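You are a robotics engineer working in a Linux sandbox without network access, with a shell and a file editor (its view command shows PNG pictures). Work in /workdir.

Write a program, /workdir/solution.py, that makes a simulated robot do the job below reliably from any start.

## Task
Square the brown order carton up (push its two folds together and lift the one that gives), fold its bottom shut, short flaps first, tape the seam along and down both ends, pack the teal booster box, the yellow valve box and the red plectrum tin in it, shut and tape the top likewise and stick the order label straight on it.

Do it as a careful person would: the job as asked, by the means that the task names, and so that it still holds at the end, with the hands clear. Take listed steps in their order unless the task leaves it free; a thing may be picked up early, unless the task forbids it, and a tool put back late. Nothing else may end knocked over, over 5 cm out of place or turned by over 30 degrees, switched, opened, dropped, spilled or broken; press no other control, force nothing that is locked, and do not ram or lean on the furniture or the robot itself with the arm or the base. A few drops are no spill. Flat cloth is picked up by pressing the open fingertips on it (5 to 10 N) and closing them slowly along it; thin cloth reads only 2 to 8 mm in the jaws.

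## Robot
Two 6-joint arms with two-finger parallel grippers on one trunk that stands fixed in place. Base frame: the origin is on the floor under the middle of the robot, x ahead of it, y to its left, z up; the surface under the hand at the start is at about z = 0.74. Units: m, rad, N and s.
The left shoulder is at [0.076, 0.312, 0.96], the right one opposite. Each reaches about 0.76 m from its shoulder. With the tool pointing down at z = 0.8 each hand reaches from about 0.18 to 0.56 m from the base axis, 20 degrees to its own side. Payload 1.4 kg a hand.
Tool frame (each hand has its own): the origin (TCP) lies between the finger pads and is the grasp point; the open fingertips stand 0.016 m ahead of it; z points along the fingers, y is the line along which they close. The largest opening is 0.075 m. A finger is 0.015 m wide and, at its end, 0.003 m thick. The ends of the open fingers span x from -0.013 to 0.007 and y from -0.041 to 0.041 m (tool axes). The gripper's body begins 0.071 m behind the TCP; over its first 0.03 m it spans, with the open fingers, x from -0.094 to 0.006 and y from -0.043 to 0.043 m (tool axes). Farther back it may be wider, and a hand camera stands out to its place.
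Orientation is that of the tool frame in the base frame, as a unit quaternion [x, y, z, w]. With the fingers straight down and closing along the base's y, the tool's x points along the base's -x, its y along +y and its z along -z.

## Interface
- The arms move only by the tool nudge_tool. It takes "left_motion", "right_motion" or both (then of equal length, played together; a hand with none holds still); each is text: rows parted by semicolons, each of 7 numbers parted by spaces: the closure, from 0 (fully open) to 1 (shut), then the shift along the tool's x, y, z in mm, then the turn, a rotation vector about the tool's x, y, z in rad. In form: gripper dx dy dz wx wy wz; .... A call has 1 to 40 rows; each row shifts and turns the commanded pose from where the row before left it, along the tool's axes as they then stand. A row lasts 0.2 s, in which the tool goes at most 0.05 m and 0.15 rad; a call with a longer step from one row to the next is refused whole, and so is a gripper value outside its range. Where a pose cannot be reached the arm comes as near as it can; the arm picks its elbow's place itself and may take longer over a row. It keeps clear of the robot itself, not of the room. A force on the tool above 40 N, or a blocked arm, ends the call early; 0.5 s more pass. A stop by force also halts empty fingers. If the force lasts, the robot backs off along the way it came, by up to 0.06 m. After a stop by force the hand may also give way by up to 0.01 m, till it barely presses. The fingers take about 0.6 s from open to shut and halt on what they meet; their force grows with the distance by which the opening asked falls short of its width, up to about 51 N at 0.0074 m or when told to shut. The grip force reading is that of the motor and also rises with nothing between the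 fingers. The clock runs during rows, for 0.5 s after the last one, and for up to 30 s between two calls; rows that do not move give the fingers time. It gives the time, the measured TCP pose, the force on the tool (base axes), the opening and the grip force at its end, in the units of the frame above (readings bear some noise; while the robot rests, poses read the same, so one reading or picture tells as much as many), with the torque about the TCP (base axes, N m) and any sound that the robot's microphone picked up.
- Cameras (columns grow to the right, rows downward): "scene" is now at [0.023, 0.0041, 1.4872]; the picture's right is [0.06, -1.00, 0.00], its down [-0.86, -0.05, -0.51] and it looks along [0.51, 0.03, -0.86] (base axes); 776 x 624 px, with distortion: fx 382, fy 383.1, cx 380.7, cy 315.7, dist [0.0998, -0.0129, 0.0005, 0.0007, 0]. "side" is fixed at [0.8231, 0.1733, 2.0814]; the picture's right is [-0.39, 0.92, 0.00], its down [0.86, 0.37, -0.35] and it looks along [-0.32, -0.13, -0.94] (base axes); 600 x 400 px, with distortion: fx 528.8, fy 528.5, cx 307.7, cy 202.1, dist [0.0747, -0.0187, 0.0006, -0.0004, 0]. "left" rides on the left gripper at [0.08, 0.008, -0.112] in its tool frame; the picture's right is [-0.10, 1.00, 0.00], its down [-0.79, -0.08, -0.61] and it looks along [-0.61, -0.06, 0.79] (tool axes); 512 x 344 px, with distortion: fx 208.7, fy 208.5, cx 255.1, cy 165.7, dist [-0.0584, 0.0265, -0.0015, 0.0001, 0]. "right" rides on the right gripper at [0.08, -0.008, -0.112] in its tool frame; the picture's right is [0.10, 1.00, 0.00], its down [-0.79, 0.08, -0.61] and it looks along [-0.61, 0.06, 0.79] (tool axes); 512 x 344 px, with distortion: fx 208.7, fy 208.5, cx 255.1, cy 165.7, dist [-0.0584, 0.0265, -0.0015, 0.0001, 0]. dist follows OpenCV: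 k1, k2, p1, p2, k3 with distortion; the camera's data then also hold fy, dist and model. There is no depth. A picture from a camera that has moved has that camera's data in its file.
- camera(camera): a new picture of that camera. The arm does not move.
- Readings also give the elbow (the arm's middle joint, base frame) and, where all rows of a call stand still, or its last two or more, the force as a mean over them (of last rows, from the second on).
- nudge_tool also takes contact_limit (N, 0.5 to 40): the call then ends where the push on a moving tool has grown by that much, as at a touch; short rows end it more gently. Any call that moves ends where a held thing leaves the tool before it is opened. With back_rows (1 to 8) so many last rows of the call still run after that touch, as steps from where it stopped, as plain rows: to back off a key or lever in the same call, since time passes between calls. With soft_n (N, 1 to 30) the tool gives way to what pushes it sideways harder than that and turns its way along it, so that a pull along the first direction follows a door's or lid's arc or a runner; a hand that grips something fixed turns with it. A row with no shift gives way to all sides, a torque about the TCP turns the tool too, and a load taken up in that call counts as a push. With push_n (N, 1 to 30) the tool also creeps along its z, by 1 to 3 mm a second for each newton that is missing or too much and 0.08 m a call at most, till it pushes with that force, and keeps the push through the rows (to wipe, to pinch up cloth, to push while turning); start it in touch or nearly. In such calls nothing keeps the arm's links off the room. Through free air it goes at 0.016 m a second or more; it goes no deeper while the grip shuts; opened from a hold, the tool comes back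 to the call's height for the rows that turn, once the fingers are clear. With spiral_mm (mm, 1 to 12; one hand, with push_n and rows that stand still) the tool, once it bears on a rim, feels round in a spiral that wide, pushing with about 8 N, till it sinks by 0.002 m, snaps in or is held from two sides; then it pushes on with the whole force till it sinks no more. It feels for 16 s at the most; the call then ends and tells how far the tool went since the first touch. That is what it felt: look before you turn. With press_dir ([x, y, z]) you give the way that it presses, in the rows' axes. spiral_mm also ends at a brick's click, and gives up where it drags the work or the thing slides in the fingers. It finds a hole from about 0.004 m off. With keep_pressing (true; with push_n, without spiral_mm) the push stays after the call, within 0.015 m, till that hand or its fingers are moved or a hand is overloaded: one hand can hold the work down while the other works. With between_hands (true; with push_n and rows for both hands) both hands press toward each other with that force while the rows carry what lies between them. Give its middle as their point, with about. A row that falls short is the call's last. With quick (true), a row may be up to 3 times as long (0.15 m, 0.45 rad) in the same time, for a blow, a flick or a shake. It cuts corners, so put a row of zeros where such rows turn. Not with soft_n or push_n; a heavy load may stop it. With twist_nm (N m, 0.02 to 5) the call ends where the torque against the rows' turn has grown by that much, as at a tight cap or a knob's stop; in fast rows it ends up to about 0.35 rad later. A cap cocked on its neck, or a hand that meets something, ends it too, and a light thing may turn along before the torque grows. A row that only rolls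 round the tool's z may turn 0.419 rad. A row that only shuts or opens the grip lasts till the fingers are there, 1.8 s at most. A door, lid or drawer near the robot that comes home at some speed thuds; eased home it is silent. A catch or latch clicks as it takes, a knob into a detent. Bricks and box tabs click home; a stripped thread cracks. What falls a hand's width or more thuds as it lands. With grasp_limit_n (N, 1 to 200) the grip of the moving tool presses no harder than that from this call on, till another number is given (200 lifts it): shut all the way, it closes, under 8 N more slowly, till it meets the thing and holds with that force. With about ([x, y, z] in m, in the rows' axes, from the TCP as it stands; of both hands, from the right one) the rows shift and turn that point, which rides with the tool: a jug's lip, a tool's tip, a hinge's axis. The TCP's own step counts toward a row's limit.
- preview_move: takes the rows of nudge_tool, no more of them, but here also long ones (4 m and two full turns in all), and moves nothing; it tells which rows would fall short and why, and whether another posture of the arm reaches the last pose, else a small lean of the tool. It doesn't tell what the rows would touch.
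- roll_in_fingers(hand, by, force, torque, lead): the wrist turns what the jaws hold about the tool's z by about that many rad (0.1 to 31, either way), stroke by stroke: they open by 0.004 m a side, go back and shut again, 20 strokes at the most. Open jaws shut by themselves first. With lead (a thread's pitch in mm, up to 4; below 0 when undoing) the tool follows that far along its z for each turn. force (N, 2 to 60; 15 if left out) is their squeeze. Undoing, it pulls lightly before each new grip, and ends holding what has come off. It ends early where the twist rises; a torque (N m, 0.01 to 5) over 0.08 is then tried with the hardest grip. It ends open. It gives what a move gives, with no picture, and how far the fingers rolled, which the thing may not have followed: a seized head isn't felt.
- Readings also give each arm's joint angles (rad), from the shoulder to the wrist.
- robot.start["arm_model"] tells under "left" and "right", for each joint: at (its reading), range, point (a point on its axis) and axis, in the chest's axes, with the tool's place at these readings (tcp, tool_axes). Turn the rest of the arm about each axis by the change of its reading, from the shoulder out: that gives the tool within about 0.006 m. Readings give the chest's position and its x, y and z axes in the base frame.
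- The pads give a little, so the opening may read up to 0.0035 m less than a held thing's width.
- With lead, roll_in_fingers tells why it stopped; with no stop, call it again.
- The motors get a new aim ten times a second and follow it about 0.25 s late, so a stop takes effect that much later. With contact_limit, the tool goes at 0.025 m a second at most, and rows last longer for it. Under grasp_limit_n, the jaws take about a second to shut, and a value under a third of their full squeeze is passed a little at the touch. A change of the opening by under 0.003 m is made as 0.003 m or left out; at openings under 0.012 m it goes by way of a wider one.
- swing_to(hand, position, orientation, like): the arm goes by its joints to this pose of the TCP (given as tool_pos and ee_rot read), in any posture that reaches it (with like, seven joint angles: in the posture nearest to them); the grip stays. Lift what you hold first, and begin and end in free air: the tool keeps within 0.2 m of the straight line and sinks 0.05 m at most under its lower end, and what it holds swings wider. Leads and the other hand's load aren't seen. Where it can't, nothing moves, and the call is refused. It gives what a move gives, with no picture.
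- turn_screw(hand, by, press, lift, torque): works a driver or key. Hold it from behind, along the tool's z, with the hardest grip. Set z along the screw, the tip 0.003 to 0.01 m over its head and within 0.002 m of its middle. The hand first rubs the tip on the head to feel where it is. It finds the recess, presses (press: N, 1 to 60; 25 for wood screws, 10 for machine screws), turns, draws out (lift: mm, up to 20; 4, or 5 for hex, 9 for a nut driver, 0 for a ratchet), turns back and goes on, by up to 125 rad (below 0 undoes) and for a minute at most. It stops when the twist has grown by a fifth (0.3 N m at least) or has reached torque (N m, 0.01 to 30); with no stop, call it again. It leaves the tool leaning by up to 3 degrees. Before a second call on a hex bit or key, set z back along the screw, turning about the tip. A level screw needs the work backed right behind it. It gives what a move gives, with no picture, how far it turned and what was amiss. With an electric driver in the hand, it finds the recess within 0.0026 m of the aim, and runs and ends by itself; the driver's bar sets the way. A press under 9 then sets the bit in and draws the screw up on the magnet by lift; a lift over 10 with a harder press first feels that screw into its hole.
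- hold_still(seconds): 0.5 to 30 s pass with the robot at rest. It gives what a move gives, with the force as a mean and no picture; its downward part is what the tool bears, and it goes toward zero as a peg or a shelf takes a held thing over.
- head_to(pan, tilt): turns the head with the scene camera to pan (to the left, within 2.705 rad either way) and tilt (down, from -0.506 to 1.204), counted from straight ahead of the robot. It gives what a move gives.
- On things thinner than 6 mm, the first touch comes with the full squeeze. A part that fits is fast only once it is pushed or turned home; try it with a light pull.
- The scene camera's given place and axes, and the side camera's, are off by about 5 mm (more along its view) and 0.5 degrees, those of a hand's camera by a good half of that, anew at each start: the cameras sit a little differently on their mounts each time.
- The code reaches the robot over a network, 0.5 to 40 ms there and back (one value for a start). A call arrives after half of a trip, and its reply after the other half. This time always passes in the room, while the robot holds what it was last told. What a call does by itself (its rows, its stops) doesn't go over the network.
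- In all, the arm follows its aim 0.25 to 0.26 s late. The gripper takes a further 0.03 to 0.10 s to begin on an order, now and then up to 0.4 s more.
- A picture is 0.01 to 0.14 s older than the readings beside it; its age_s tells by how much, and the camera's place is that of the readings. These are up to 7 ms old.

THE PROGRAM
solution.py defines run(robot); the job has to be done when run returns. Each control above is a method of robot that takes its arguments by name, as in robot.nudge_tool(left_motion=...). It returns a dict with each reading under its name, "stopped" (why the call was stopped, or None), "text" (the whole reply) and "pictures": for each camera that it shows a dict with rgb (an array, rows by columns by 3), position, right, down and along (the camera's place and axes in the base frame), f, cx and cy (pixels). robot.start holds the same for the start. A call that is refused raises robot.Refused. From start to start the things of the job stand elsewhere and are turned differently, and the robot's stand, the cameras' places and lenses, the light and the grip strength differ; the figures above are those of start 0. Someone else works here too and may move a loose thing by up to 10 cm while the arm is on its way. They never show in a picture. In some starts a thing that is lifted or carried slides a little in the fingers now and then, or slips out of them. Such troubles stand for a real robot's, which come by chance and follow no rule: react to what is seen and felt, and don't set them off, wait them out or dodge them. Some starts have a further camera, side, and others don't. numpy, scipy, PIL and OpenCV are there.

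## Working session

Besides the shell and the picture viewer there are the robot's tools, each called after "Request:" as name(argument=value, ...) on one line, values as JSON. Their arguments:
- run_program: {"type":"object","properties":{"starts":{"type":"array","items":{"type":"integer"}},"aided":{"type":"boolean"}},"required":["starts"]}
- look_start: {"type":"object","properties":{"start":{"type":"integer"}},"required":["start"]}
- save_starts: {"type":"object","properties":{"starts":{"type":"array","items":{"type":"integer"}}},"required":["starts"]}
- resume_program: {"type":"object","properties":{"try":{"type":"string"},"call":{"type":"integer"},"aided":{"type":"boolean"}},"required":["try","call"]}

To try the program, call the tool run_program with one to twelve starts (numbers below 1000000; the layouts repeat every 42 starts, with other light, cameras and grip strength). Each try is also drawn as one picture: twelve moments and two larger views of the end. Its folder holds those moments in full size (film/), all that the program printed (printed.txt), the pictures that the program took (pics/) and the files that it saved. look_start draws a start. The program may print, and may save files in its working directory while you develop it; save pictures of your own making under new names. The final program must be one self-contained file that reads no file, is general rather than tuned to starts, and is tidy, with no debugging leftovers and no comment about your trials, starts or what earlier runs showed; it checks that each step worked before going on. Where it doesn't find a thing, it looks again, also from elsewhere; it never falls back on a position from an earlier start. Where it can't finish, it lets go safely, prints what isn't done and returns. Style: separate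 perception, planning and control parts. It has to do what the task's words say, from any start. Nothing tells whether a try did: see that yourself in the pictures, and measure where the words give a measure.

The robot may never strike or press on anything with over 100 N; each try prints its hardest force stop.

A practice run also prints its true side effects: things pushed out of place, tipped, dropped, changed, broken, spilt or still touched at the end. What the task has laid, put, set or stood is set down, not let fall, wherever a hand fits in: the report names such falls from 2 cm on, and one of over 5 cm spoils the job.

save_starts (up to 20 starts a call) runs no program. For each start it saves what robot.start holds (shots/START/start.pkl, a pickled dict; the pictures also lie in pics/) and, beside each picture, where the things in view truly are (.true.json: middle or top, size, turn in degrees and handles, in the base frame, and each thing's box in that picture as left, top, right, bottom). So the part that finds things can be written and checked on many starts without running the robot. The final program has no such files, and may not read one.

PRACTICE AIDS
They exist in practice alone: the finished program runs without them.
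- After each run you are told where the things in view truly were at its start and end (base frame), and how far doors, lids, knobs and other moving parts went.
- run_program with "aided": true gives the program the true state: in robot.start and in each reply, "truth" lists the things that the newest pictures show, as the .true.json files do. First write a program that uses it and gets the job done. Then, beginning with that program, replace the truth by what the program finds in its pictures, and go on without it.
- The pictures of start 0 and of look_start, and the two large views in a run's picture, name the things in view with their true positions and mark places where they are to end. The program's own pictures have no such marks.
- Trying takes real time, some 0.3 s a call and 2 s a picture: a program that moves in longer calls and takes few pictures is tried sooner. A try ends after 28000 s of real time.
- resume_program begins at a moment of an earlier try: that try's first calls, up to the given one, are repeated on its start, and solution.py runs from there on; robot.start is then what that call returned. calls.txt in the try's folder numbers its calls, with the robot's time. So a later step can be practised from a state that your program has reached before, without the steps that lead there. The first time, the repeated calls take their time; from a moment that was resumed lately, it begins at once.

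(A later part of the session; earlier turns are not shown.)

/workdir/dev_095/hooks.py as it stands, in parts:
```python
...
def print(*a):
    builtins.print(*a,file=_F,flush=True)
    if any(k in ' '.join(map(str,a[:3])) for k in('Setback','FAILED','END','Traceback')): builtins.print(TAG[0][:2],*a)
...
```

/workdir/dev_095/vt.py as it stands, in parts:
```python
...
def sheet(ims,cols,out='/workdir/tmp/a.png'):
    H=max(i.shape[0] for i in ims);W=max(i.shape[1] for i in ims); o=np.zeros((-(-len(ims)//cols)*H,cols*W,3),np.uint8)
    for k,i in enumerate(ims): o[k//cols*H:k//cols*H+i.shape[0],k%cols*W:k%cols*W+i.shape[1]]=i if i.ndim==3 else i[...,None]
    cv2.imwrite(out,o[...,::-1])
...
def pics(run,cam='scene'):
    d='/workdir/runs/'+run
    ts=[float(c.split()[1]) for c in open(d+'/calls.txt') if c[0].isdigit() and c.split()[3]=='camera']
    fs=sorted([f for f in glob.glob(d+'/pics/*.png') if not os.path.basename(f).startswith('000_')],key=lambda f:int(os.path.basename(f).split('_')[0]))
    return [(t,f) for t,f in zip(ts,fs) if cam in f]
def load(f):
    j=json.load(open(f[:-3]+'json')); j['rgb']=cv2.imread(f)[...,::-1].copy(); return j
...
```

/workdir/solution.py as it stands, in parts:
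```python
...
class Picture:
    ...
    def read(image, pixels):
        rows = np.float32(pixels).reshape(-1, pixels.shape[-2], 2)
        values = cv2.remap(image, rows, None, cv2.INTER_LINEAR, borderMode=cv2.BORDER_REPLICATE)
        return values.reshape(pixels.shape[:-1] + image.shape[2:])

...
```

Request:
run_program(starts=[1036,1037,1038,1039,1040,1041,1042,1043,1044,1045])

```text
start 1036: the program ran to its end; ended at 1212 s after 905 calls; force stops 0; side effects: none; picture: runs/099_start1036/film.png
truly, at the start (base frame, m): brown order carton middle [0.447, 0.033, 0.742], turned -93.0 degrees; teal booster box middle [0.412, 0.205, 0.765], turned 0.0 degrees; brown order carton inside top [0.403, 0.036, 0.818], turned -93.0 degrees; yellow valve box middle [0.412, 0.288, 0.764], turned 0.0 degrees; red plectrum tin middle [0.412, 0.37, 0.755], turned 0.0 degrees; order label middle [0.631, -0.19, 0.815], turned -79.0 degrees; order tray middle [0.412, 0.287, 0.746], turned 0.0 degrees; red tape gun middle [0.446, -0.35, 0.769], turned 0.0 degrees; brown order carton left bottom flap middle [0.365, 0.074, 0.748], turned to 0.0 degrees (shut 90.0, open 0.0); brown order carton front bottom flap middle [0.359, 0.039, 0.742], turned to 0.0 degrees (shut 90.0, open 0.0); brown order carton left wall middle [0.449, 0.068, 0.748], turned to 2.0 degrees (shut 90.0, open 0.0); brown order carton left top flap middle [0.534, 0.063, 0.748], turned to 0.0 degrees (shut 90.0, open 0.0); heated propagator lamp switch middle [0.48, -0.764, 0.885], turned to -0.0 degrees (shut 0.0, open 48.0); brown order carton front top flap middle [0.536, 0.028, 0.742], turned to 0.0 degrees (shut 90.0, open 0.0); brown order carton right bottom flap middle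 [0.351, -0.146, 0.744], turned to -0.0 degrees (shut 90.0, open 0.0); brown order carton back bottom flap middle [0.35, -0.111, 0.751], turned to 0.0 degrees (shut 90.0, open 0.0)
truly, at the end (base frame, m): brown order carton middle [0.395, -0.074, 0.792], turned 154.0 degrees; teal booster box middle [0.417, 0.043, 0.768], turned -29.0 degrees; brown order carton inside top [0.429, -0.005, 0.748], turned 154.0 degrees; yellow valve box middle [0.368, -0.023, 0.767], turned -26.0 degrees; red plectrum tin middle [0.472, -0.063, 0.758], turned -25.0 degrees; order label middle [0.416, -0.031, 0.846], turned -120.0 degrees; cress seedling middle [0.2, -0.67, 0.913], turned 80.0 degrees; kitchen scale tare button middle [0.494, 0.595, 0.899], slid to -0.0 (shut 0.0, open 0.002); red tape gun middle [0.443, -0.35, 0.769], turned -1.0 degrees; order tray middle [0.412, 0.287, 0.746], turned 0.0 degrees; heated propagator warmth selector middle [0.4, -0.771, 0.894], turned to 0.0 degrees (shut 0.0, open 150.0); kitchen scale middle [0.58, 0.65, 0.889], turned -90.0 degrees; heated propagator lamp switch middle [0.48, -0.764, 0.885], turned to -0.0 degrees (shut 0.0, open 48.0)
truly, parts that move: brown order carton left bottom flap turns from 90 (shut) to 0 (open) degrees: 0 at the start, 0 to 158.2 on the way, 89.7 at the end; brown order carton front bottom flap turns from 90 (shut) to 0 (open) degrees: 0 at the start, -0.8 to 90.5 on the way, 90 at the end; brown order carton left wall turns from 90 (shut) to 0 (open) degrees: 2 at the start, 2 to 135 on the way, 87.4 at the end; brown order carton left top flap turns from 90 (shut) to 0 (open) degrees: 0 at the start, 0 to 151.3 on the way, 90.7 at the end; heated propagator lamp switch turns from 0 (shut) to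 48 (open) degrees: -0 at the start, -0 to -0 on the way, -0 at the end; brown order carton front top flap turns from 90 (shut) to 0 (open) degrees: 0 at the start, -2 to 90.3 on the way, 90.2 at the end; brown order carton right bottom flap turns from 90 (shut) to 0 (open) degrees: -0 at the start, -0 to 160.4 on the way, 89.8 at the end; brown order carton back bottom flap turns from 90 (shut) to 0 (open) degrees: 0 at the start, -13.9 to 90.5 on the way, 90 at the end
Setback at 156 s: the fingertip slipped over the fold.
The carton is packed, taped and labelled.

start 1037: the program ran to its end; ended at 1206 s after 911 calls; force stops 1, the hardest at 40 N; side effects: none; picture: runs/099_start1037/film.png
truly, at the start (base frame, m): brown order carton middle [0.411, -0.008, 0.742], turned -82.0 degrees; teal booster box middle [0.353, 0.3, 0.765], turned -90.0 degrees; brown order carton inside top [0.367, -0.015, 0.818], turned -82.0 degrees; yellow valve box middle [0.436, 0.3, 0.764], turned -90.0 degrees; red plectrum tin middle [0.518, 0.3, 0.755], turned -90.0 degrees; order label middle [0.662, -0.213, 0.815], turned -79.0 degrees; order tray middle [0.435, 0.3, 0.746], turned -90.0 degrees; brown order carton front bottom flap middle [0.323, -0.021, 0.742], turned to 0.0 degrees (shut 90.0, open 0.0); brown order carton left bottom flap middle [0.322, 0.014, 0.748], turned to 0.0 degrees (shut 90.0, open 0.0); brown order carton back bottom flap middle [0.344, -0.169, 0.751], turned to 0.0 degrees (shut 90.0, open 0.0); brown order carton left wall middle [0.406, 0.027, 0.748], turned to 2.0 degrees (shut 90.0, open 0.0); brown order carton right bottom flap middle [0.353, -0.203, 0.744], turned to -0.0 degrees (shut 90.0, open 0.0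); brown order carton back wall middle [0.432, -0.157, 0.751], turned to 178.0 degrees (shut 90.0, open 0.0); brown order carton left top flap middle [0.49, 0.039, 0.748], turned to 0.0 degrees (shut 90.0, open 0.0); brown order carton right wall middle [0.437, -0.192, 0.744], turned to 2.0 degrees (shut 90.0, open 0.0); brown order carton front top flap middle [0.499, 0.004, 0.742], turned to 0.0 degrees (shut 90.0, open 0.0)
truly, at the end (base frame, m): brown order carton middle [0.381, -0.093, 0.792], turned 154.0 degrees; teal booster box middle [0.405, 0.022, 0.767], turned -28.0 degrees; brown order carton inside top [0.415, -0.024, 0.748], turned 154.0 degrees; yellow valve box middle [0.356, -0.043, 0.767], turned -21.0 degrees; red plectrum tin middle [0.458, -0.083, 0.758], turned 155.0 degrees; order label middle [0.399, -0.046, 0.846], turned -116.0 degrees; cress seedling middle [0.2, -0.67, 0.913], turned 80.0 degrees; kitchen scale tare button middle [0.494, 0.595, 0.899], slid to -0.0 (shut 0.0, open 0.002); red tape gun middle [0.446, -0.351, 0.769], turned -1.0 degrees; order tray middle [0.435, 0.3, 0.746], turned -90.0 degrees; heated propagator warmth selector middle [0.4, -0.771, 0.894], turned to 0.0 degrees (shut 0.0, open 150.0); heated propagator lamp switch middle [0.48, -0.764, 0.885], turned to -0.0 degrees (shut 0.0, open 48.0); kitchen scale middle [0.58, 0.65, 0.889], turned -90.0 degrees
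truly, parts that move: brown order carton front bottom flap turns from 90 (shut) to 0 (open) degrees: 0 at the start, -0.7 to 90.5 on the way, 90 at the end; brown order carton left bottom flap turns from 90 (shut) to 0 (open) degrees: 0 at the start, 0 to 157.2 on the way, 89.7 at the end; brown order carton back bottom flap turns from 90 (shut) to 0 (open) degrees: 0 at the start, -14.6 to 90.5 on the way, 90 at the end; brown order carton left wall turns from 90 (shut) to 0 (open) degrees: 2 at the start, 2 to 135 on the way, 87.4 at the end; brown order carton right bottom flap turns from 90 (shut) to 0 (open) degrees: -0 at the start, -0 to 155.5 on the way, 89.7 at the end; brown order carton back wall turns from 90 (shut) to 0 (open) degrees: 178 at the start, 45 to 178 on the way, 92.6 at the end; brown order carton left top flap turns from 90 (shut) to 0 (open) degrees: 0 at the start, 0 to 155.7 on the way, 93.5 at the end; brown order carton right wall turns from 90 (shut) to 0 (open) degrees: 2 at the start, 2 to 135 on the way, 87.4 at the end
Setback at 1113 s: stopped in row 2 (right hand): the force on the tool passed its limit at 40 N (the readings are from after the stop); the commanded pose is now the measured one.
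The carton is packed, taped and labelled.

start 1038: the program ran to its end; ended at 1344 s after 1012 calls; force stops 0; side effects: none; picture: runs/099_start1038/film.png
truly, at the start (base frame, m): brown order carton middle [0.478, 0.034, 0.742], turned -93.0 degrees; teal booster box middle [0.406, 0.272, 0.765], turned -91.0 degrees; brown order carton inside top [0.433, 0.036, 0.818], turned -93.0 degrees; yellow valve box middle [0.489, 0.27, 0.764], turned -91.0 degrees; red plectrum tin middle [0.571, 0.268, 0.755], turned -91.0 degrees; order label middle [0.684, -0.191, 0.815], turned -80.0 degrees; brown order carton back bottom flap middle [0.38, -0.111, 0.751], turned to 0.0 degrees (shut 90.0, open 0.0); brown order carton back wall middle [0.469, -0.116, 0.751], turned to 178.0 degrees (shut 90.0, open 0.0); brown order carton front bottom flap middle [0.389, 0.039, 0.742], turned to 0.0 degrees (shut 90.0, open 0.0); brown order carton left bottom flap middle [0.395, 0.074, 0.748], turned to 0.0 degrees (shut 90.0, open 0.0); brown order carton left wall middle [0.48, 0.069, 0.748], turned to 2.0 degrees (shut 90.0, open 0.0); brown order carton back top flap middle [0.558, -0.121, 0.751], turned to 0.0 degrees (shut 90.0, open 0.0); brown order carton front top flap middle [0.567, 0.028, 0.742], turned to 0.0 degrees (shut 90.0, open 0.0); brown order carton left top flap middle [0.565, 0.064, 0.748], turned to 0.0 degrees (shut 90.0, open 0.0); kitchen scale tare button middle [0.594, 0.595, 0.899], slid to -0.0 (shut 0.0, open 0.002); red tape gun middle [0.546, -0.35, 0.769], turned 0.0 degrees
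truly, at the end (base frame, m): brown order carton middle [0.404, -0.07, 0.792], turned 164.0 degrees; teal booster box middle [0.414, 0.048, 0.768], turned -11.0 degrees; brown order carton inside top [0.426, 0.004, 0.748], turned 164.0 degrees; yellow valve box middle [0.371, -0.028, 0.767], turned -9.0 degrees; red plectrum tin middle [0.48, -0.049, 0.758], turned 165.0 degrees; order label middle [0.427, -0.025, 0.846], turned -107.0 degrees; cress seedling middle [0.3, -0.67, 0.913], turned 80.0 degrees; moisture meter middle [-0.031, -0.668, 0.873], turned 170.0 degrees; order tray middle [0.488, 0.27, 0.746], turned -91.0 degrees; kitchen scale tare button middle [0.594, 0.595, 0.899], slid to -0.0 (shut 0.0, open 0.002); red tape gun middle [0.543, -0.35, 0.769], turned 0.0 degrees; heated propagator warmth selector middle [0.5, -0.771, 0.894], turned to 0.0 degrees (shut 0.0, open 150.0)
truly, parts that move: brown order carton back bottom flap turns from 90 (shut) to 0 (open) degrees: 0 at the start, -13.9 to 90.6 on the way, 90 at the end; brown order carton back wall turns from 90 (shut) to 0 (open) degrees: 178 at the start, 45 to 178 on the way, 88.2 at the end; brown order carton front bottom flap turns from 90 (shut) to 0 (open) degrees: 0 at the start, -1.5 to 90.5 on the way, 90 at the end; brown order carton left bottom flap turns from 90 (shut) to 0 (open) degrees: 0 at the start, 0 to 158.2 on the way, 89.7 at the end; brown order carton left wall turns from 90 (shut) to 0 (open) degrees: 2 at the start, 2 to 135 on the way, 91.8 at the end; brown order carton back top flap turns from 90 (shut) to 0 (open) degrees: 0 at the start, -2.9 to 90.3 on the way, 90.1 at the end; brown order carton front top flap turns from 90 (shut) to 0 (open) degrees: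 0 at the start, -1.5 to 90.4 on the way, 90.2 at the end; brown order carton left top flap turns from 90 (shut) to 0 (open) degrees: 0 at the start, 0 to 151.4 on the way, 90.6 at the end
Setback at 530 s: the tape gun is stuck.
The carton is packed, taped and labelled.

start 1039: the program ran to its end; ended at 1236 s after 898 calls; force stops 0; side effects: none; picture: runs/099_start1039/film.png
truly, at the start (base frame, m): brown order carton middle [0.515, 0.04, 0.742], turned -90.0 degrees; teal booster box middle [0.416, 0.326, 0.765], turned -92.0 degrees; brown order carton inside top [0.47, 0.04, 0.818], turned -90.0 degrees; yellow valve box middle [0.499, 0.324, 0.764], turned -92.0 degrees; red plectrum tin middle [0.581, 0.322, 0.755], turned -92.0 degrees; order label middle [0.719, -0.2, 0.815], turned -90.0 degrees; brown order carton back bottom flap middle [0.426, -0.11, 0.751], turned to 0.0 degrees (shut 90.0, open 0.0); brown order carton front bottom flap middle [0.426, 0.04, 0.742], turned to 0.0 degrees (shut 90.0, open 0.0); brown order carton left bottom flap middle [0.43, 0.075, 0.748], turned to 0.0 degrees (shut 90.0, open 0.0); brown order carton right bottom flap middle [0.43, -0.145, 0.744], turned to -0.0 degrees (shut 90.0, open 0.0); brown order carton back wall middle [0.515, -0.11, 0.751], turned to 178.0 degrees (shut 90.0, open 0.0); brown order carton left wall middle [0.515, 0.075, 0.748], turned to 2.0 degrees (shut 90.0, open 0.0); kitchen scale tare button middle [0.594, 0.595, 0.899], slid to -0.0 (shut 0.0, open 0.002); brown order carton back top flap middle [0.604, -0.11, 0.751], turned to 0.0 degrees (shut 90.0, open 0.0); brown order carton front top flap middle [0.604, 0.04, 0.742], turned to 0.0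 degrees (shut 90.0, open 0.0); brown order carton left top flap middle [0.6, 0.075, 0.748], turned to 0.0 degrees (shut 90.0, open 0.0)
truly, at the end (base frame, m): brown order carton middle [0.415, -0.059, 0.792], turned 168.0 degrees; teal booster box middle [0.407, 0.056, 0.768], turned -10.0 degrees; brown order carton inside top [0.431, 0.016, 0.748], turned 168.0 degrees; yellow valve box middle [0.369, -0.018, 0.767], turned -4.0 degrees; red plectrum tin middle [0.488, -0.027, 0.758], turned 172.0 degrees; order label middle [0.425, -0.012, 0.846], turned -101.0 degrees; cress seedling middle [0.3, -0.67, 0.913], turned 80.0 degrees; moisture meter middle [-0.031, -0.668, 0.873], turned 170.0 degrees; order tray middle [0.498, 0.324, 0.746], turned -92.0 degrees; kitchen scale tare button middle [0.594, 0.595, 0.899], slid to -0.0 (shut 0.0, open 0.002); red tape gun middle [0.546, -0.348, 0.769], turned 0.0 degrees; heated propagator warmth selector middle [0.5, -0.771, 0.894], turned to 0.0 degrees (shut 0.0, open 150.0)
truly, parts that move: brown order carton back bottom flap turns from 90 (shut) to 0 (open) degrees: 0 at the start, -13.3 to 90.5 on the way, 90 at the end; brown order carton front bottom flap turns from 90 (shut) to 0 (open) degrees: 0 at the start, -1.8 to 90.4 on the way, 90 at the end; brown order carton left bottom flap turns from 90 (shut) to 0 (open) degrees: 0 at the start, 0 to 152.9 on the way, 89.7 at the end; brown order carton right bottom flap turns from 90 (shut) to 0 (open) degrees: -0 at the start, -0 to 158.7 on the way, 89.7 at the end; brown order carton back wall turns from 90 (shut) to 0 (open) degrees: 178 at the start, 45 to 178 on the way, 91.8 at the end; brown order carton left wall turns from 90 (shut) to 0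 (open) degrees: 2 at the start, 2 to 135 on the way, 88.2 at the end; kitchen scale tare button slides from 0 (shut) to 2 (open) mm: -0 at the start, -0 to -0 on the way, -0 at the end; brown order carton back top flap turns from 90 (shut) to 0 (open) degrees: 0 at the start, -0.8 to 90.3 on the way, 90.1 at the end
The carton is packed, taped and labelled.

start 1040: the program ran to its end; ended at 1295 s after 964 calls; force stops 0; side effects: none; picture: runs/099_start1040/film.png
truly, at the start (base frame, m): brown order carton middle [0.484, 0.049, 0.742], turned -93.0 degrees; teal booster box middle [0.403, 0.35, 0.765], turned -90.0 degrees; brown order carton inside top [0.439, 0.051, 0.818], turned -93.0 degrees; yellow valve box middle [0.486, 0.35, 0.764], turned -90.0 degrees; red plectrum tin middle [0.568, 0.35, 0.755], turned -90.0 degrees; order label middle [0.682, -0.157, 0.815], turned -78.0 degrees; brown order carton back bottom flap middle [0.388, -0.097, 0.751], turned to 0.0 degrees (shut 90.0, open 0.0); brown order carton front bottom flap middle [0.395, 0.053, 0.742], turned to 0.0 degrees (shut 90.0, open 0.0); brown order carton left bottom flap middle [0.4, 0.088, 0.748], turned to 0.0 degrees (shut 90.0, open 0.0); kitchen scale tare button middle [0.544, 0.645, 0.899], slid to -0.0 (shut 0.0, open 0.002); brown order carton back wall middle [0.477, -0.101, 0.751], turned to 178.0 degrees (shut 90.0, open 0.0); brown order carton left wall middle [0.485, 0.084, 0.748], turned to 2.0 degrees (shut 90.0, open 0.0); brown order carton back top flap middle [0.565, -0.105, 0.751], turned to 0.0 degrees (shut 90.0, open 0.0); order tray middle [0.485, 0.35, 0.746], turned -90.0 degrees; brown order carton front top flap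 middle [0.572, 0.044, 0.742], turned to 0.0 degrees (shut 90.0, open 0.0); brown order carton left top flap middle [0.57, 0.08, 0.748], turned to 0.0 degrees (shut 90.0, open 0.0)
truly, at the end (base frame, m): brown order carton middle [0.398, -0.059, 0.792], turned 171.0 degrees; teal booster box middle [0.386, 0.06, 0.767], turned -6.0 degrees; brown order carton inside top [0.41, 0.017, 0.748], turned 171.0 degrees; yellow valve box middle [0.359, -0.02, 0.767], turned -5.0 degrees; red plectrum tin middle [0.468, -0.03, 0.758], turned 171.0 degrees; order label middle [0.405, -0.012, 0.846], turned -99.0 degrees; cress seedling middle [0.25, -0.62, 0.913], turned 80.0 degrees; heated propagator warmth selector middle [0.45, -0.721, 0.894], turned to 0.0 degrees (shut 0.0, open 150.0); order tray middle [0.483, 0.351, 0.746], turned -90.0 degrees; kitchen scale tare button middle [0.544, 0.645, 0.899], slid to -0.0 (shut 0.0, open 0.002); red tape gun middle [0.493, -0.308, 0.769], turned 0.0 degrees; heated propagator lamp switch middle [0.53, -0.714, 0.885], turned to -0.0 degrees (shut 0.0, open 48.0)
truly, parts that move: brown order carton back bottom flap turns from 90 (shut) to 0 (open) degrees: 0 at the start, -14.9 to 90.5 on the way, 90 at the end; brown order carton front bottom flap turns from 90 (shut) to 0 (open) degrees: 0 at the start, -0.5 to 90.4 on the way, 90 at the end; brown order carton left bottom flap turns from 90 (shut) to 0 (open) degrees: 0 at the start, 0 to 152.5 on the way, 89.7 at the end; kitchen scale tare button slides from 0 (shut) to 2 (open) mm: -0 at the start, -0 to -0 on the way, -0 at the end; brown order carton back wall turns from 90 (shut) to 0 (open) degrees: 178 at the start, 45 to 178 on the way, 92.5 at the end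; brown order carton left wall turns from 90 (shut) to 0 (open) degrees: 2 at the start, 2 to 135 on the way, 87.5 at the end; brown order carton back top flap turns from 90 (shut) to 0 (open) degrees: 0 at the start, -1.5 to 90.3 on the way, 90.1 at the end; brown order carton front top flap turns from 90 (shut) to 0 (open) degrees: 0 at the start, -1.3 to 90.4 on the way, 90.3 at the end
Setback at 160 s: the fingertip slipped over the fold.
Setback at 208 s: the fingertip slipped over the fold.
Setback at 813 s: stopped in row 1 (left hand): the held thing left the tool; the commanded pose is now the measured one.
The carton is packed, taped and labelled.

start 1041: the program ran to its end; ended at 1177 s after 857 calls; force stops 0; side effects: none; picture: runs/099_start1041/film.png
truly, at the start (base frame, m): brown order carton middle [0.425, -0.006, 0.742], turned -67.0 degrees; teal booster box middle [0.346, 0.263, 0.765], turned -91.0 degrees; brown order carton inside top [0.384, -0.023, 0.818], turned -67.0 degrees; yellow valve box middle [0.429, 0.262, 0.764], turned -91.0 degrees; red plectrum tin middle [0.511, 0.261, 0.755], turned -91.0 degrees; order label middle [0.712, -0.219, 0.815], turned -103.0 degrees; brown order carton front bottom flap middle [0.344, -0.041, 0.742], turned to 0.0 degrees (shut 90.0, open 0.0); brown order carton left bottom flap middle [0.334, -0.007, 0.748], turned to 0.0 degrees (shut 90.0, open 0.0); brown order carton back bottom flap middle [0.402, -0.179, 0.751], turned to 0.0 degrees (shut 90.0, open 0.0); brown order carton left wall middle [0.412, 0.027, 0.748], turned to 2.0 degrees (shut 90.0, open 0.0); kitchen scale tare button middle [0.544, 0.545, 0.899], slid to -0.0 (shut 0.0, open 0.002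); brown order carton right bottom flap middle [0.42, -0.209, 0.744], turned to -0.0 degrees (shut 90.0, open 0.0); brown order carton back wall middle [0.484, -0.144, 0.751], turned to 178.0 degrees (shut 90.0, open 0.0); brown order carton right wall middle [0.498, -0.176, 0.744], turned to 2.0 degrees (shut 90.0, open 0.0); brown order carton left top flap middle [0.49, 0.06, 0.748], turned to 0.0 degrees (shut 90.0, open 0.0); brown order carton front top flap middle [0.507, 0.029, 0.742], turned to 0.0 degrees (shut 90.0, open 0.0)
truly, at the end (base frame, m): brown order carton middle [0.384, -0.073, 0.792], turned 161.0 degrees; teal booster box middle [0.388, 0.044, 0.768], turned -17.0 degrees; brown order carton inside top [0.409, 0.0, 0.748], turned 161.0 degrees; yellow valve box middle [0.353, -0.03, 0.767], turned -12.0 degrees; red plectrum tin middle [0.459, -0.052, 0.758], turned 164.0 degrees; order label middle [0.4, -0.026, 0.845], turned -109.0 degrees; cress seedling middle [0.25, -0.72, 0.913], turned 80.0 degrees; kitchen scale tare button middle [0.544, 0.545, 0.899], slid to -0.0 (shut 0.0, open 0.002); order tray middle [0.428, 0.262, 0.746], turned -91.0 degrees; red tape gun middle [0.491, -0.37, 0.769], turned -2.0 degrees
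truly, parts that move: brown order carton front bottom flap turns from 90 (shut) to 0 (open) degrees: 0 at the start, -0.4 to 90.4 on the way, 90 at the end; brown order carton left bottom flap turns from 90 (shut) to 0 (open) degrees: 0 at the start, 0 to 151.1 on the way, 89.7 at the end; brown order carton back bottom flap turns from 90 (shut) to 0 (open) degrees: 0 at the start, -13.6 to 90.4 on the way, 90 at the end; brown order carton left wall turns from 90 (shut) to 0 (open) degrees: 2 at the start, 2 to 135 on the way, 87.4 at the end; kitchen scale tare button slides from 0 (shut) to 2 (open) mm: -0 at the start, -0 to -0 on the way, -0 at the end; brown order carton right bottom flap turns from 90 (shut) to 0 (open) degrees: -0 at the start, -0 to 152.9 on the way, 89.7 at the end; brown order carton back wall turns from 90 (shut) to 0 (open) degrees: 178 at the start, 45 to 178 on the way, 92.6 at the end; brown order carton right wall turns from 90 (shut) to 0 (open) degrees: 2 at the start, 2 to 135 on the way, 87.4 at the end
The carton is packed, taped and labelled.

start 1042: the program ran to its end; ended at 1226 s after 913 calls; force stops 0; side effects: none; picture: runs/099_start1042/film.png
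truly, at the start (base frame, m): brown order carton middle [0.49, -0.004, 0.742], turned -93.0 degrees; teal booster box middle [0.511, 0.318, 0.765], turned 115.0 degrees; brown order carton inside top [0.446, -0.001, 0.818], turned -93.0 degrees; yellow valve box middle [0.436, 0.283, 0.764], turned 115.0 degrees; red plectrum tin middle [0.362, 0.248, 0.755], turned 115.0 degrees; order label middle [0.687, -0.137, 0.815], turned -76.0 degrees; brown order carton front bottom flap middle [0.402, 0.001, 0.742], turned to 0.0 degrees (shut 90.0, open 0.0); brown order carton back bottom flap middle [0.394, -0.149, 0.751], turned to 0.0 degrees (shut 90.0, open 0.0); brown order carton left bottom flap middle [0.407, 0.036, 0.748], turned to 0.0 degrees (shut 90.0, open 0.0); kitchen scale tare button middle [0.544, 0.595, 0.899], slid to -0.0 (shut 0.0, open 0.002); brown order carton right bottom flap middle [0.396, -0.184, 0.744], turned to -0.0 degrees (shut 90.0, open 0.0); brown order carton back wall middle [0.483, -0.153, 0.751], turned to 178.0 degrees (shut 90.0, open 0.0); brown order carton left wall middle [0.492, 0.031, 0.748], turned to 2.0 degrees (shut 90.0, open 0.0); brown order carton right wall middle [0.481, -0.189, 0.744], turned to 2.0 degrees (shut 90.0, open 0.0); kitchen scale middle [0.63, 0.65, 0.889], turned -90.0 degrees; brown order carton front top flap middle [0.579, -0.008, 0.742], turned to 0.0 degrees (shut 90.0, open 0.0)
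truly, at the end (base frame, m): brown order carton middle [0.416, -0.042, 0.792], turned 170.0 degrees; teal booster box middle [0.405, 0.076, 0.767], turned 167.0 degrees; brown order carton inside top [0.43, 0.034, 0.748], turned 170.0 degrees; yellow valve box middle [0.373, -0.003, 0.767], turned 175.0 degrees; red plectrum tin middle [0.487, -0.012, 0.758], turned 172.0 degrees; order label middle [0.427, 0.003, 0.845], turned -101.0 degrees; cress seedling middle [0.25, -0.67, 0.913], turned 80.0 degrees; moisture meter middle [-0.081, -0.668, 0.873], turned 170.0 degrees; kitchen scale tare button middle [0.544, 0.595, 0.899], slid to -0.0 (shut 0.0, open 0.002); order tray middle [0.437, 0.283, 0.746], turned 115.0 degrees; red tape gun middle [0.494, -0.349, 0.769], turned 0.0 degrees; heated propagator warmth selector middle [0.45, -0.771, 0.894], turned to 0.0 degrees (shut 0.0, open 150.0); brown order carton right top flap middle [0.355, 0.049, 0.839], turned to 89.9 degrees (shut 90.0, open 0.0); brown order carton back wall middle [0.437, 0.11, 0.792], turned to 92.6 degrees (shut 90.0, open 0.0)
truly, parts that move: brown order carton front bottom flap turns from 90 (shut) to 0 (open) degrees: 0 at the start, -0.8 to 90.3 on the way, 90 at the end; brown order carton back bottom flap turns from 90 (shut) to 0 (open) degrees: 0 at the start, -13.1 to 90.4 on the way, 90 at the end; brown order carton left bottom flap turns from 90 (shut) to 0 (open) degrees: 0 at the start, 0 to 150.2 on the way, 89.7 at the end; kitchen scale tare button slides from 0 (shut) to 2 (open) mm: -0 at the start, -0 to -0 on the way, -0 at the end; brown order carton right bottom flap turns from 90 (shut) to 0 (open) degrees: -0 at the start, -0 to 154 on the way, 89.7 at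 the end; brown order carton back wall turns from 90 (shut) to 0 (open) degrees: 178 at the start, 45 to 178 on the way, 92.6 at the end; brown order carton left wall turns from 90 (shut) to 0 (open) degrees: 2 at the start, 2 to 135 on the way, 87.4 at the end; brown order carton right wall turns from 90 (shut) to 0 (open) degrees: 2 at the start, 2 to 135 on the way, 87.4 at the end
Setback at 164 s: the fingertip slipped over the fold.
The carton is packed, taped and labelled.

start 1043: the program ran to its end; ended at 1164 s after 861 calls; force stops 0; side effects: none; picture: runs/099_start1043/film.png
truly, at the start (base frame, m): brown order carton middle [0.475, 0.09, 0.742], turned -105.0 degrees; teal booster box middle [0.348, 0.322, 0.765], turned -83.0 degrees; brown order carton inside top [0.432, 0.102, 0.818], turned -105.0 degrees; yellow valve box middle [0.43, 0.332, 0.764], turned -83.0 degrees; red plectrum tin middle [0.511, 0.342, 0.755], turned -83.0 degrees; order label middle [0.699, -0.146, 0.815], turned -73.0 degrees; brown order carton back bottom flap middle [0.35, -0.031, 0.751], turned to 0.0 degrees (shut 90.0, open 0.0); order tray middle [0.429, 0.332, 0.746], turned -83.0 degrees; brown order carton right bottom flap middle [0.345, -0.066, 0.744], turned to -0.0 degrees (shut 90.0, open 0.0); brown order carton back wall middle [0.436, -0.055, 0.751], turned to 178.0 degrees (shut 90.0, open 0.0); brown order carton front bottom flap middle [0.39, 0.113, 0.742], turned to 0.0 degrees (shut 90.0, open 0.0); brown order carton left bottom flap middle [0.403, 0.146, 0.748], turned to 0.0 degrees (shut 90.0, open 0.0); kitchen scale tare button middle [0.544, 0.595, 0.899], slid to -0.0 (shut 0.0, open 0.002); brown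 order carton back top flap middle [0.521, -0.078, 0.751], turned to 0.0 degrees (shut 90.0, open 0.0); brown order carton left wall middle [0.485, 0.124, 0.748], turned to 2.0 degrees (shut 90.0, open 0.0); brown order carton front top flap middle [0.561, 0.066, 0.742], turned to 0.0 degrees (shut 90.0, open 0.0)
truly, at the end (base frame, m): brown order carton middle [0.364, -0.076, 0.792], turned 156.0 degrees; teal booster box middle [0.377, 0.037, 0.768], turned -24.0 degrees; brown order carton inside top [0.395, -0.006, 0.748], turned 156.0 degrees; yellow valve box middle [0.33, -0.027, 0.767], turned -19.0 degrees; red plectrum tin middle [0.438, -0.063, 0.758], turned 154.0 degrees; order label middle [0.381, -0.031, 0.846], turned -114.0 degrees; cress seedling middle [0.25, -0.67, 0.913], turned 80.0 degrees; order tray middle [0.429, 0.332, 0.746], turned -83.0 degrees; kitchen scale tare button middle [0.544, 0.595, 0.899], slid to -0.0 (shut 0.0, open 0.002); red tape gun middle [0.505, -0.323, 0.769], turned -4.0 degrees; heated propagator warmth selector middle [0.45, -0.771, 0.894], turned to 0.0 degrees (shut 0.0, open 150.0)
truly, parts that move: brown order carton back bottom flap turns from 90 (shut) to 0 (open) degrees: 0 at the start, -14.8 to 90.4 on the way, 90 at the end; brown order carton right bottom flap turns from 90 (shut) to 0 (open) degrees: -0 at the start, -0 to 154 on the way, 89.7 at the end; brown order carton back wall turns from 90 (shut) to 0 (open) degrees: 178 at the start, 45 to 178 on the way, 92.6 at the end; brown order carton front bottom flap turns from 90 (shut) to 0 (open) degrees: 0 at the start, -0.5 to 90.4 on the way, 90 at the end; brown order carton left bottom flap turns from 90 (shut) to 0 (open) degrees: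 0 at the start, 0 to 155.7 on the way, 89.7 at the end; kitchen scale tare button slides from 0 (shut) to 2 (open) mm: -0 at the start, -0 to -0 on the way, -0 at the end; brown order carton back top flap turns from 90 (shut) to 0 (open) degrees: 0 at the start, -0.5 to 90.3 on the way, 90.1 at the end; brown order carton left wall turns from 90 (shut) to 0 (open) degrees: 2 at the start, 2 to 135 on the way, 87.4 at the end
The carton is packed, taped and labelled.

start 1044: the program ran to its end; ended at 1170 s after 839 calls; force stops 0; side effects: none; picture: runs/099_start1044/film.png
truly, at the start (base frame, m): brown order carton middle [0.465, 0.04, 0.742], turned -90.0 degrees; teal booster box middle [0.403, 0.3, 0.765], turned -90.0 degrees; brown order carton inside top [0.42, 0.04, 0.818], turned -90.0 degrees; yellow valve box middle [0.486, 0.3, 0.764], turned -90.0 degrees; red plectrum tin middle [0.568, 0.3, 0.755], turned -90.0 degrees; order label middle [0.669, -0.2, 0.815], turned -90.0 degrees; brown order carton back bottom flap middle [0.376, -0.11, 0.751], turned to 0.0 degrees (shut 90.0, open 0.0); brown order carton front bottom flap middle [0.376, 0.04, 0.742], turned to 0.0 degrees (shut 90.0, open 0.0); brown order carton left bottom flap middle [0.38, 0.075, 0.748], turned to 0.0 degrees (shut 90.0, open 0.0); brown order carton right bottom flap middle [0.38, -0.145, 0.744], turned to -0.0 degrees (shut 90.0, open 0.0); brown order carton back wall middle [0.465, -0.11, 0.751], turned to 178.0 degrees (shut 90.0, open 0.0); brown order carton left wall middle [0.465, 0.075, 0.748], turned to 2.0 degrees (shut 90.0, open 0.0); brown order carton right wall middle [0.465, -0.145, 0.744], turned to 2.0 degrees (shut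 90.0, open 0.0); kitchen scale tare button middle [0.544, 0.595, 0.899], slid to -0.0 (shut 0.0, open 0.002); brown order carton back top flap middle [0.554, -0.11, 0.751], turned to 0.0 degrees (shut 90.0, open 0.0); brown order carton front top flap middle [0.554, 0.04, 0.742], turned to 0.0 degrees (shut 90.0, open 0.0)
truly, at the end (base frame, m): brown order carton middle [0.412, -0.06, 0.792], turned 166.0 degrees; teal booster box middle [0.411, 0.059, 0.767], turned -11.0 degrees; brown order carton inside top [0.43, 0.014, 0.748], turned 166.0 degrees; yellow valve box middle [0.374, -0.017, 0.767], turned -9.0 degrees; red plectrum tin middle [0.485, -0.036, 0.758], turned 169.0 degrees; order label middle [0.423, -0.012, 0.845], turned -103.0 degrees; cress seedling middle [0.25, -0.67, 0.913], turned 80.0 degrees; kitchen scale tare button middle [0.544, 0.595, 0.899], slid to -0.0 (shut 0.0, open 0.002); red tape gun middle [0.495, -0.35, 0.769], turned -1.0 degrees; order tray middle [0.485, 0.3, 0.746], turned -90.0 degrees
truly, parts that move: brown order carton back bottom flap turns from 90 (shut) to 0 (open) degrees: 0 at the start, -13.1 to 90.4 on the way, 90 at the end; brown order carton front bottom flap turns from 90 (shut) to 0 (open) degrees: 0 at the start, -0.9 to 90.4 on the way, 90 at the end; brown order carton left bottom flap turns from 90 (shut) to 0 (open) degrees: 0 at the start, 0 to 156.5 on the way, 89.7 at the end; brown order carton right bottom flap turns from 90 (shut) to 0 (open) degrees: -0 at the start, -0 to 154.8 on the way, 89.7 at the end; brown order carton back wall turns from 90 (shut) to 0 (open) degrees: 178 at the start, 45 to 178 on the way, 92.6 at the end; brown order carton left wall turns from 90 (shut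) to 0 (open) degrees: 2 at the start, 2 to 135 on the way, 87.4 at the end; brown order carton right wall turns from 90 (shut) to 0 (open) degrees: 2 at the start, 2 to 135 on the way, 87.4 at the end; kitchen scale tare button slides from 0 (shut) to 2 (open) mm: -0 at the start, -0 to -0 on the way, -0 at the end
The carton is packed, taped and labelled.

start 1045: the program ran to its end; ended at 1151 s after 861 calls; force stops 0; side effects: none; picture: runs/099_start1045/film.png
truly, at the start (base frame, m): brown order carton middle [0.494, 0.037, 0.742], turned -106.0 degrees; teal booster box middle [0.403, 0.3, 0.765], turned -90.0 degrees; brown order carton inside top [0.451, 0.05, 0.818], turned -106.0 degrees; yellow valve box middle [0.486, 0.3, 0.764], turned -90.0 degrees; red plectrum tin middle [0.568, 0.3, 0.755], turned -90.0 degrees; order label middle [0.645, -0.162, 0.815], turned -95.0 degrees; red tape gun middle [0.503, -0.325, 0.769], turned -2.0 degrees; kitchen scale tare button middle [0.544, 0.595, 0.899], slid to -0.0 (shut 0.0, open 0.002); heated propagator lamp switch middle [0.53, -0.764, 0.885], turned to -0.0 degrees (shut 0.0, open 48.0); brown order carton right wall middle [0.441, -0.14, 0.744], turned to 2.0 degrees (shut 90.0, open 0.0); brown order carton right top flap middle [0.523, -0.164, 0.744], turned to -0.0 degrees (shut 90.0, open 0.0); brown order carton right bottom flap middle [0.36, -0.116, 0.744], turned to -0.0 degrees (shut 90.0, open 0.0); brown order carton back wall middle [0.451, -0.106, 0.751], turned to 178.0 degrees (shut 90.0, open 0.0); order tray middle [0.485, 0.3, 0.746], turned -90.0 degrees; brown order carton back top flap middle [0.537, -0.132, 0.751], turned to 0.0 degrees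 (shut 90.0, open 0.0); brown order carton back bottom flap middle [0.366, -0.081, 0.751], turned to 0.0 degrees (shut 90.0, open 0.0)
truly, at the end (base frame, m): brown order carton middle [0.435, -0.023, 0.792], turned 170.0 degrees; teal booster box middle [0.43, 0.097, 0.767], turned -4.0 degrees; brown order carton inside top [0.449, 0.053, 0.748], turned 170.0 degrees; yellow valve box middle [0.397, 0.015, 0.767], turned -3.0 degrees; red plectrum tin middle [0.506, 0.008, 0.758], turned 173.0 degrees; order label middle [0.439, 0.02, 0.845], turned -100.0 degrees; cress seedling middle [0.25, -0.67, 0.913], turned 80.0 degrees; moisture meter middle [-0.081, -0.668, 0.873], turned 170.0 degrees; kitchen scale tare button middle [0.544, 0.595, 0.899], slid to -0.0 (shut 0.0, open 0.002); order tray middle [0.485, 0.3, 0.746], turned -90.0 degrees; red tape gun middle [0.504, -0.33, 0.769], turned -2.0 degrees; heated propagator warmth selector middle [0.45, -0.771, 0.894], turned to 0.0 degrees (shut 0.0, open 150.0); brown order carton right top flap middle [0.373, 0.067, 0.839], turned to 89.9 degrees (shut 90.0, open 0.0); brown order carton right wall middle [0.335, 0.072, 0.792], turned to 87.4 degrees (shut 90.0, open 0.0); brown order carton back wall middle [0.455, 0.129, 0.792], turned to 92.6 degrees (shut 90.0, open 0.0); brown order carton back top flap middle [0.449, 0.092, 0.843], turned to 90.1 degrees (shut 90.0, open 0.0)
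truly, parts that move: kitchen scale tare button slides from 0 (shut) to 2 (open) mm: -0 at the start, -0 to -0 on the way, -0 at the end; heated propagator lamp switch turns from 0 (shut) to 48 (open) degrees: -0 at the start, -0 to -0 on the way, -0 at the end; brown order carton right wall turns from 90 (shut) to 0 (open) degrees: 2 at the start, 2 to 92.1 on the way, 87.4 at the end; brown order carton right top flap turns from 90 (shut) to 0 (open) degrees: -0 at the start, -0.9 to 129.6 on the way, 89.9 at the end; brown order carton right bottom flap turns from 90 (shut) to 0 (open) degrees: -0 at the start, -0 to 163.4 on the way, 89.7 at the end; brown order carton back wall turns from 90 (shut) to 0 (open) degrees: 178 at the start, 45 to 178 on the way, 92.6 at the end; brown order carton back top flap turns from 90 (shut) to 0 (open) degrees: 0 at the start, -0.3 to 90.3 on the way, 90.1 at the end; brown order carton back bottom flap turns from 90 (shut) to 0 (open) degrees: 0 at the start, -13.2 to 90.5 on the way, 90 at the end
The carton is packed, taped and labelled.
```

```bash
cd /workdir; cmp solution.py tmp/final_099.py && echo same; cat tmp/t36.py; python3 tmp/t36.py 099
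```

```text
same
exec(open('/workdir/dev/vt.py').read())
import sys
ims=[]
for d in sorted(glob.glob('/workdir/runs/%s_start*'%sys.argv[1])):
    run=d.split('/')[-1]; im=load(pics(run)[-1][1])['rgb'][215:405,290:480]
    im=cv2.resize(im,None,fx=1.3,fy=1.3,interpolation=cv2.INTER_CUBIC); cv2.putText(im,run[9:],(4,14),0,.5,(0,0,255),2); ims.append(im)
sheet(ims,6)
```

View /workdir/tmp/a.png

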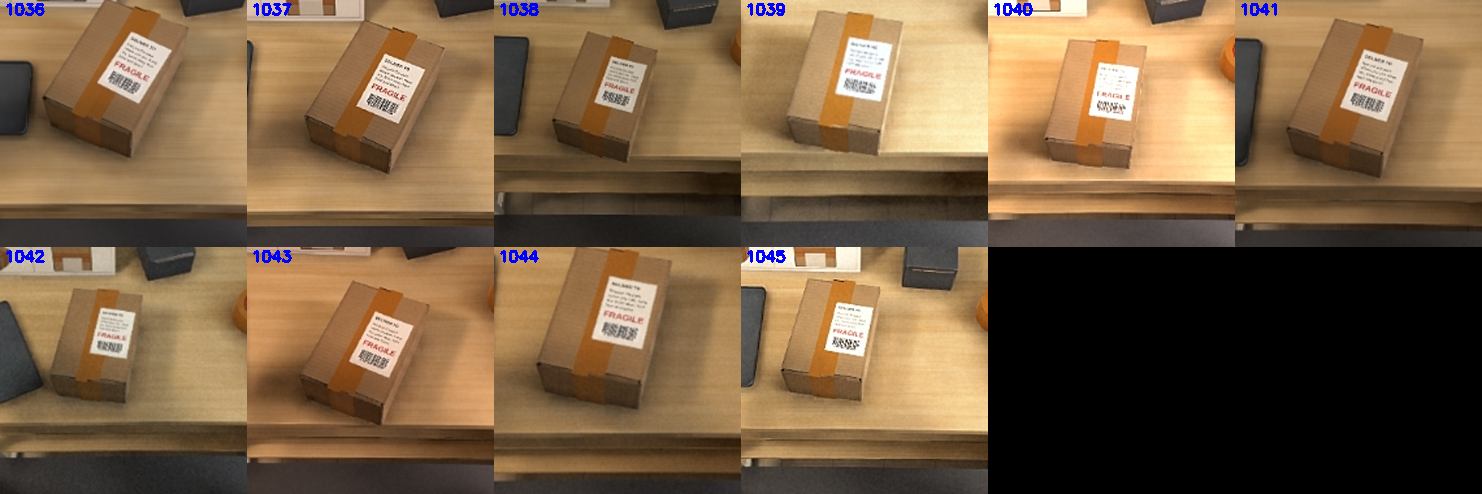

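View /workdir/runs/099_start1037/film.png

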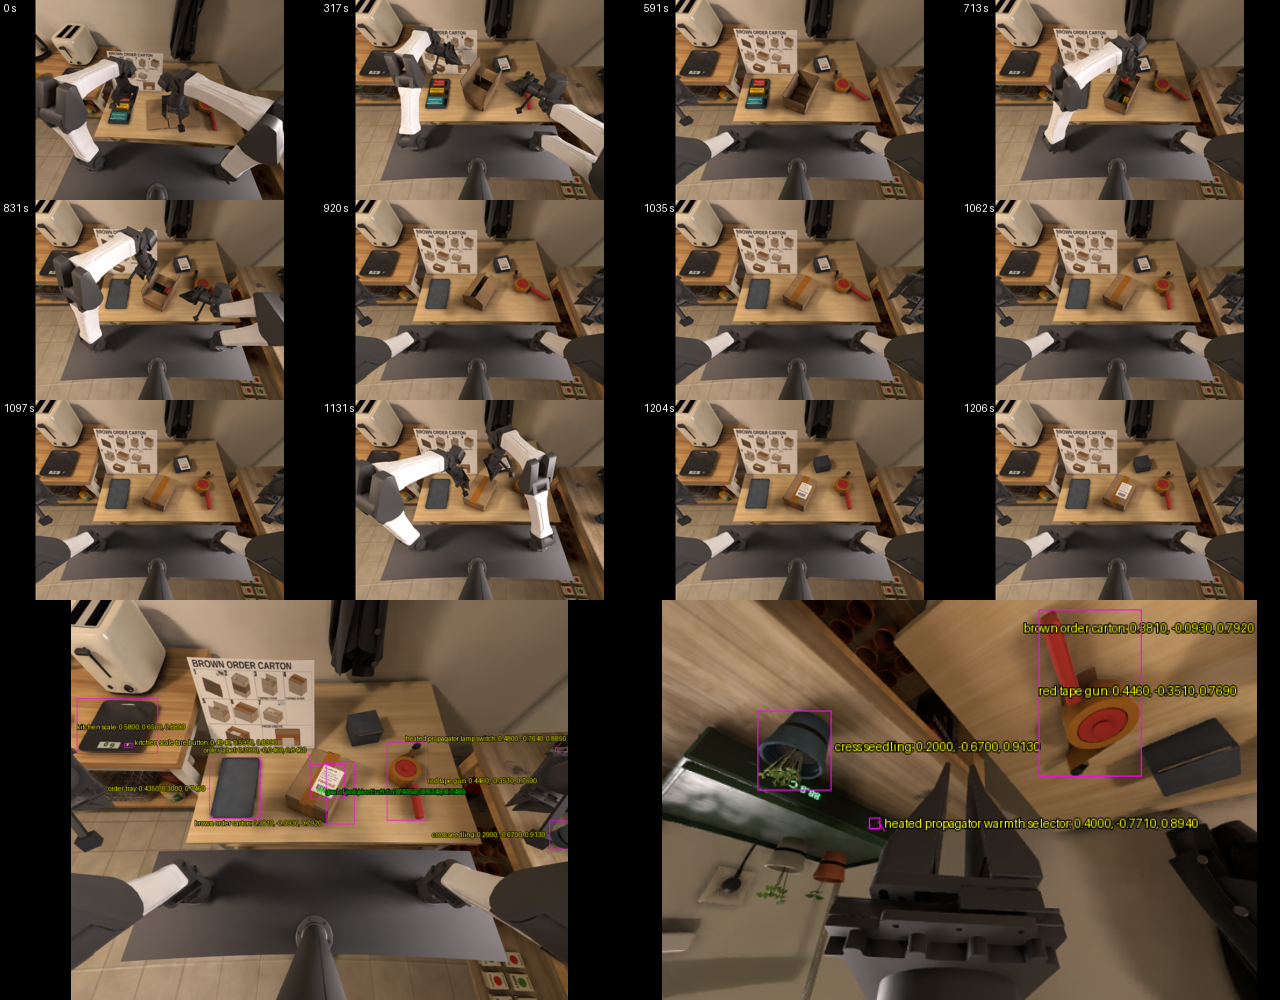

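```bash
cd /workdir; grep -nE "say\(|peek|truth|open\(|imwrite|pickle|start [0-9]|trial|run 0[0-9]" solution.py | head; grep -n "far end\|near end" solution.py | head -20; grep -c "^def run" solution.py; ls runs/099_start10*/pics | grep -c side; python3 - <<'E'
exec(open('/workdir/dev/vt.py').read())
P=sorted(pics('099_start1040','scene')+pics('099_start1040','left'))
sel=[x for x in P if 785<x[0]<880]; print([(t,f.split('/')[-1]) for t,f in sel])
ims=[]
for t,f in sel[:12]:
    im=load(f)['rgb']; im=im[170:430,180:500] if 'scene' in f else im
    im=cv2.resize(im,(320,260)); cv2.putText(im,str(t),(4,14),0,.5,(0,0,255),2); ims.append(im)
sheet(ims,4)
E
```

```text
961:    """The near end, which is mostly in the shade."""
1165:        """Whether it lies along the seam, and down the near end. The head does not see the far end."""
1266:    """Where the standing carton can be turned round, and taped by the right hand from its far end to its near one.
1461:    """The right hand's pose while it tips the tube onto its far end, holding the upper flap at the near end."""
1773:    carton far end first. The left hand presses it on."""
2309:        check(down, 'the tape does not run down the near end')
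1
20
[(790.2, '608_scene.png'), (793.8, '609_scene.png'), (795.6, '610_scene.png'), (799.2, '611_scene.png'), (806.5, '616_left.png'), (822.2, '633_scene.png'), (825.0, '634_scene.png'), (826.3, '635_scene.png'), (830.1, '636_scene.png'), (837.7, '641_left.png'), (848.9, '652_scene.png'), (856.6, '661_left.png'), (863.1, '666_scene.png'), (871.8, '669_scene.png')]
```

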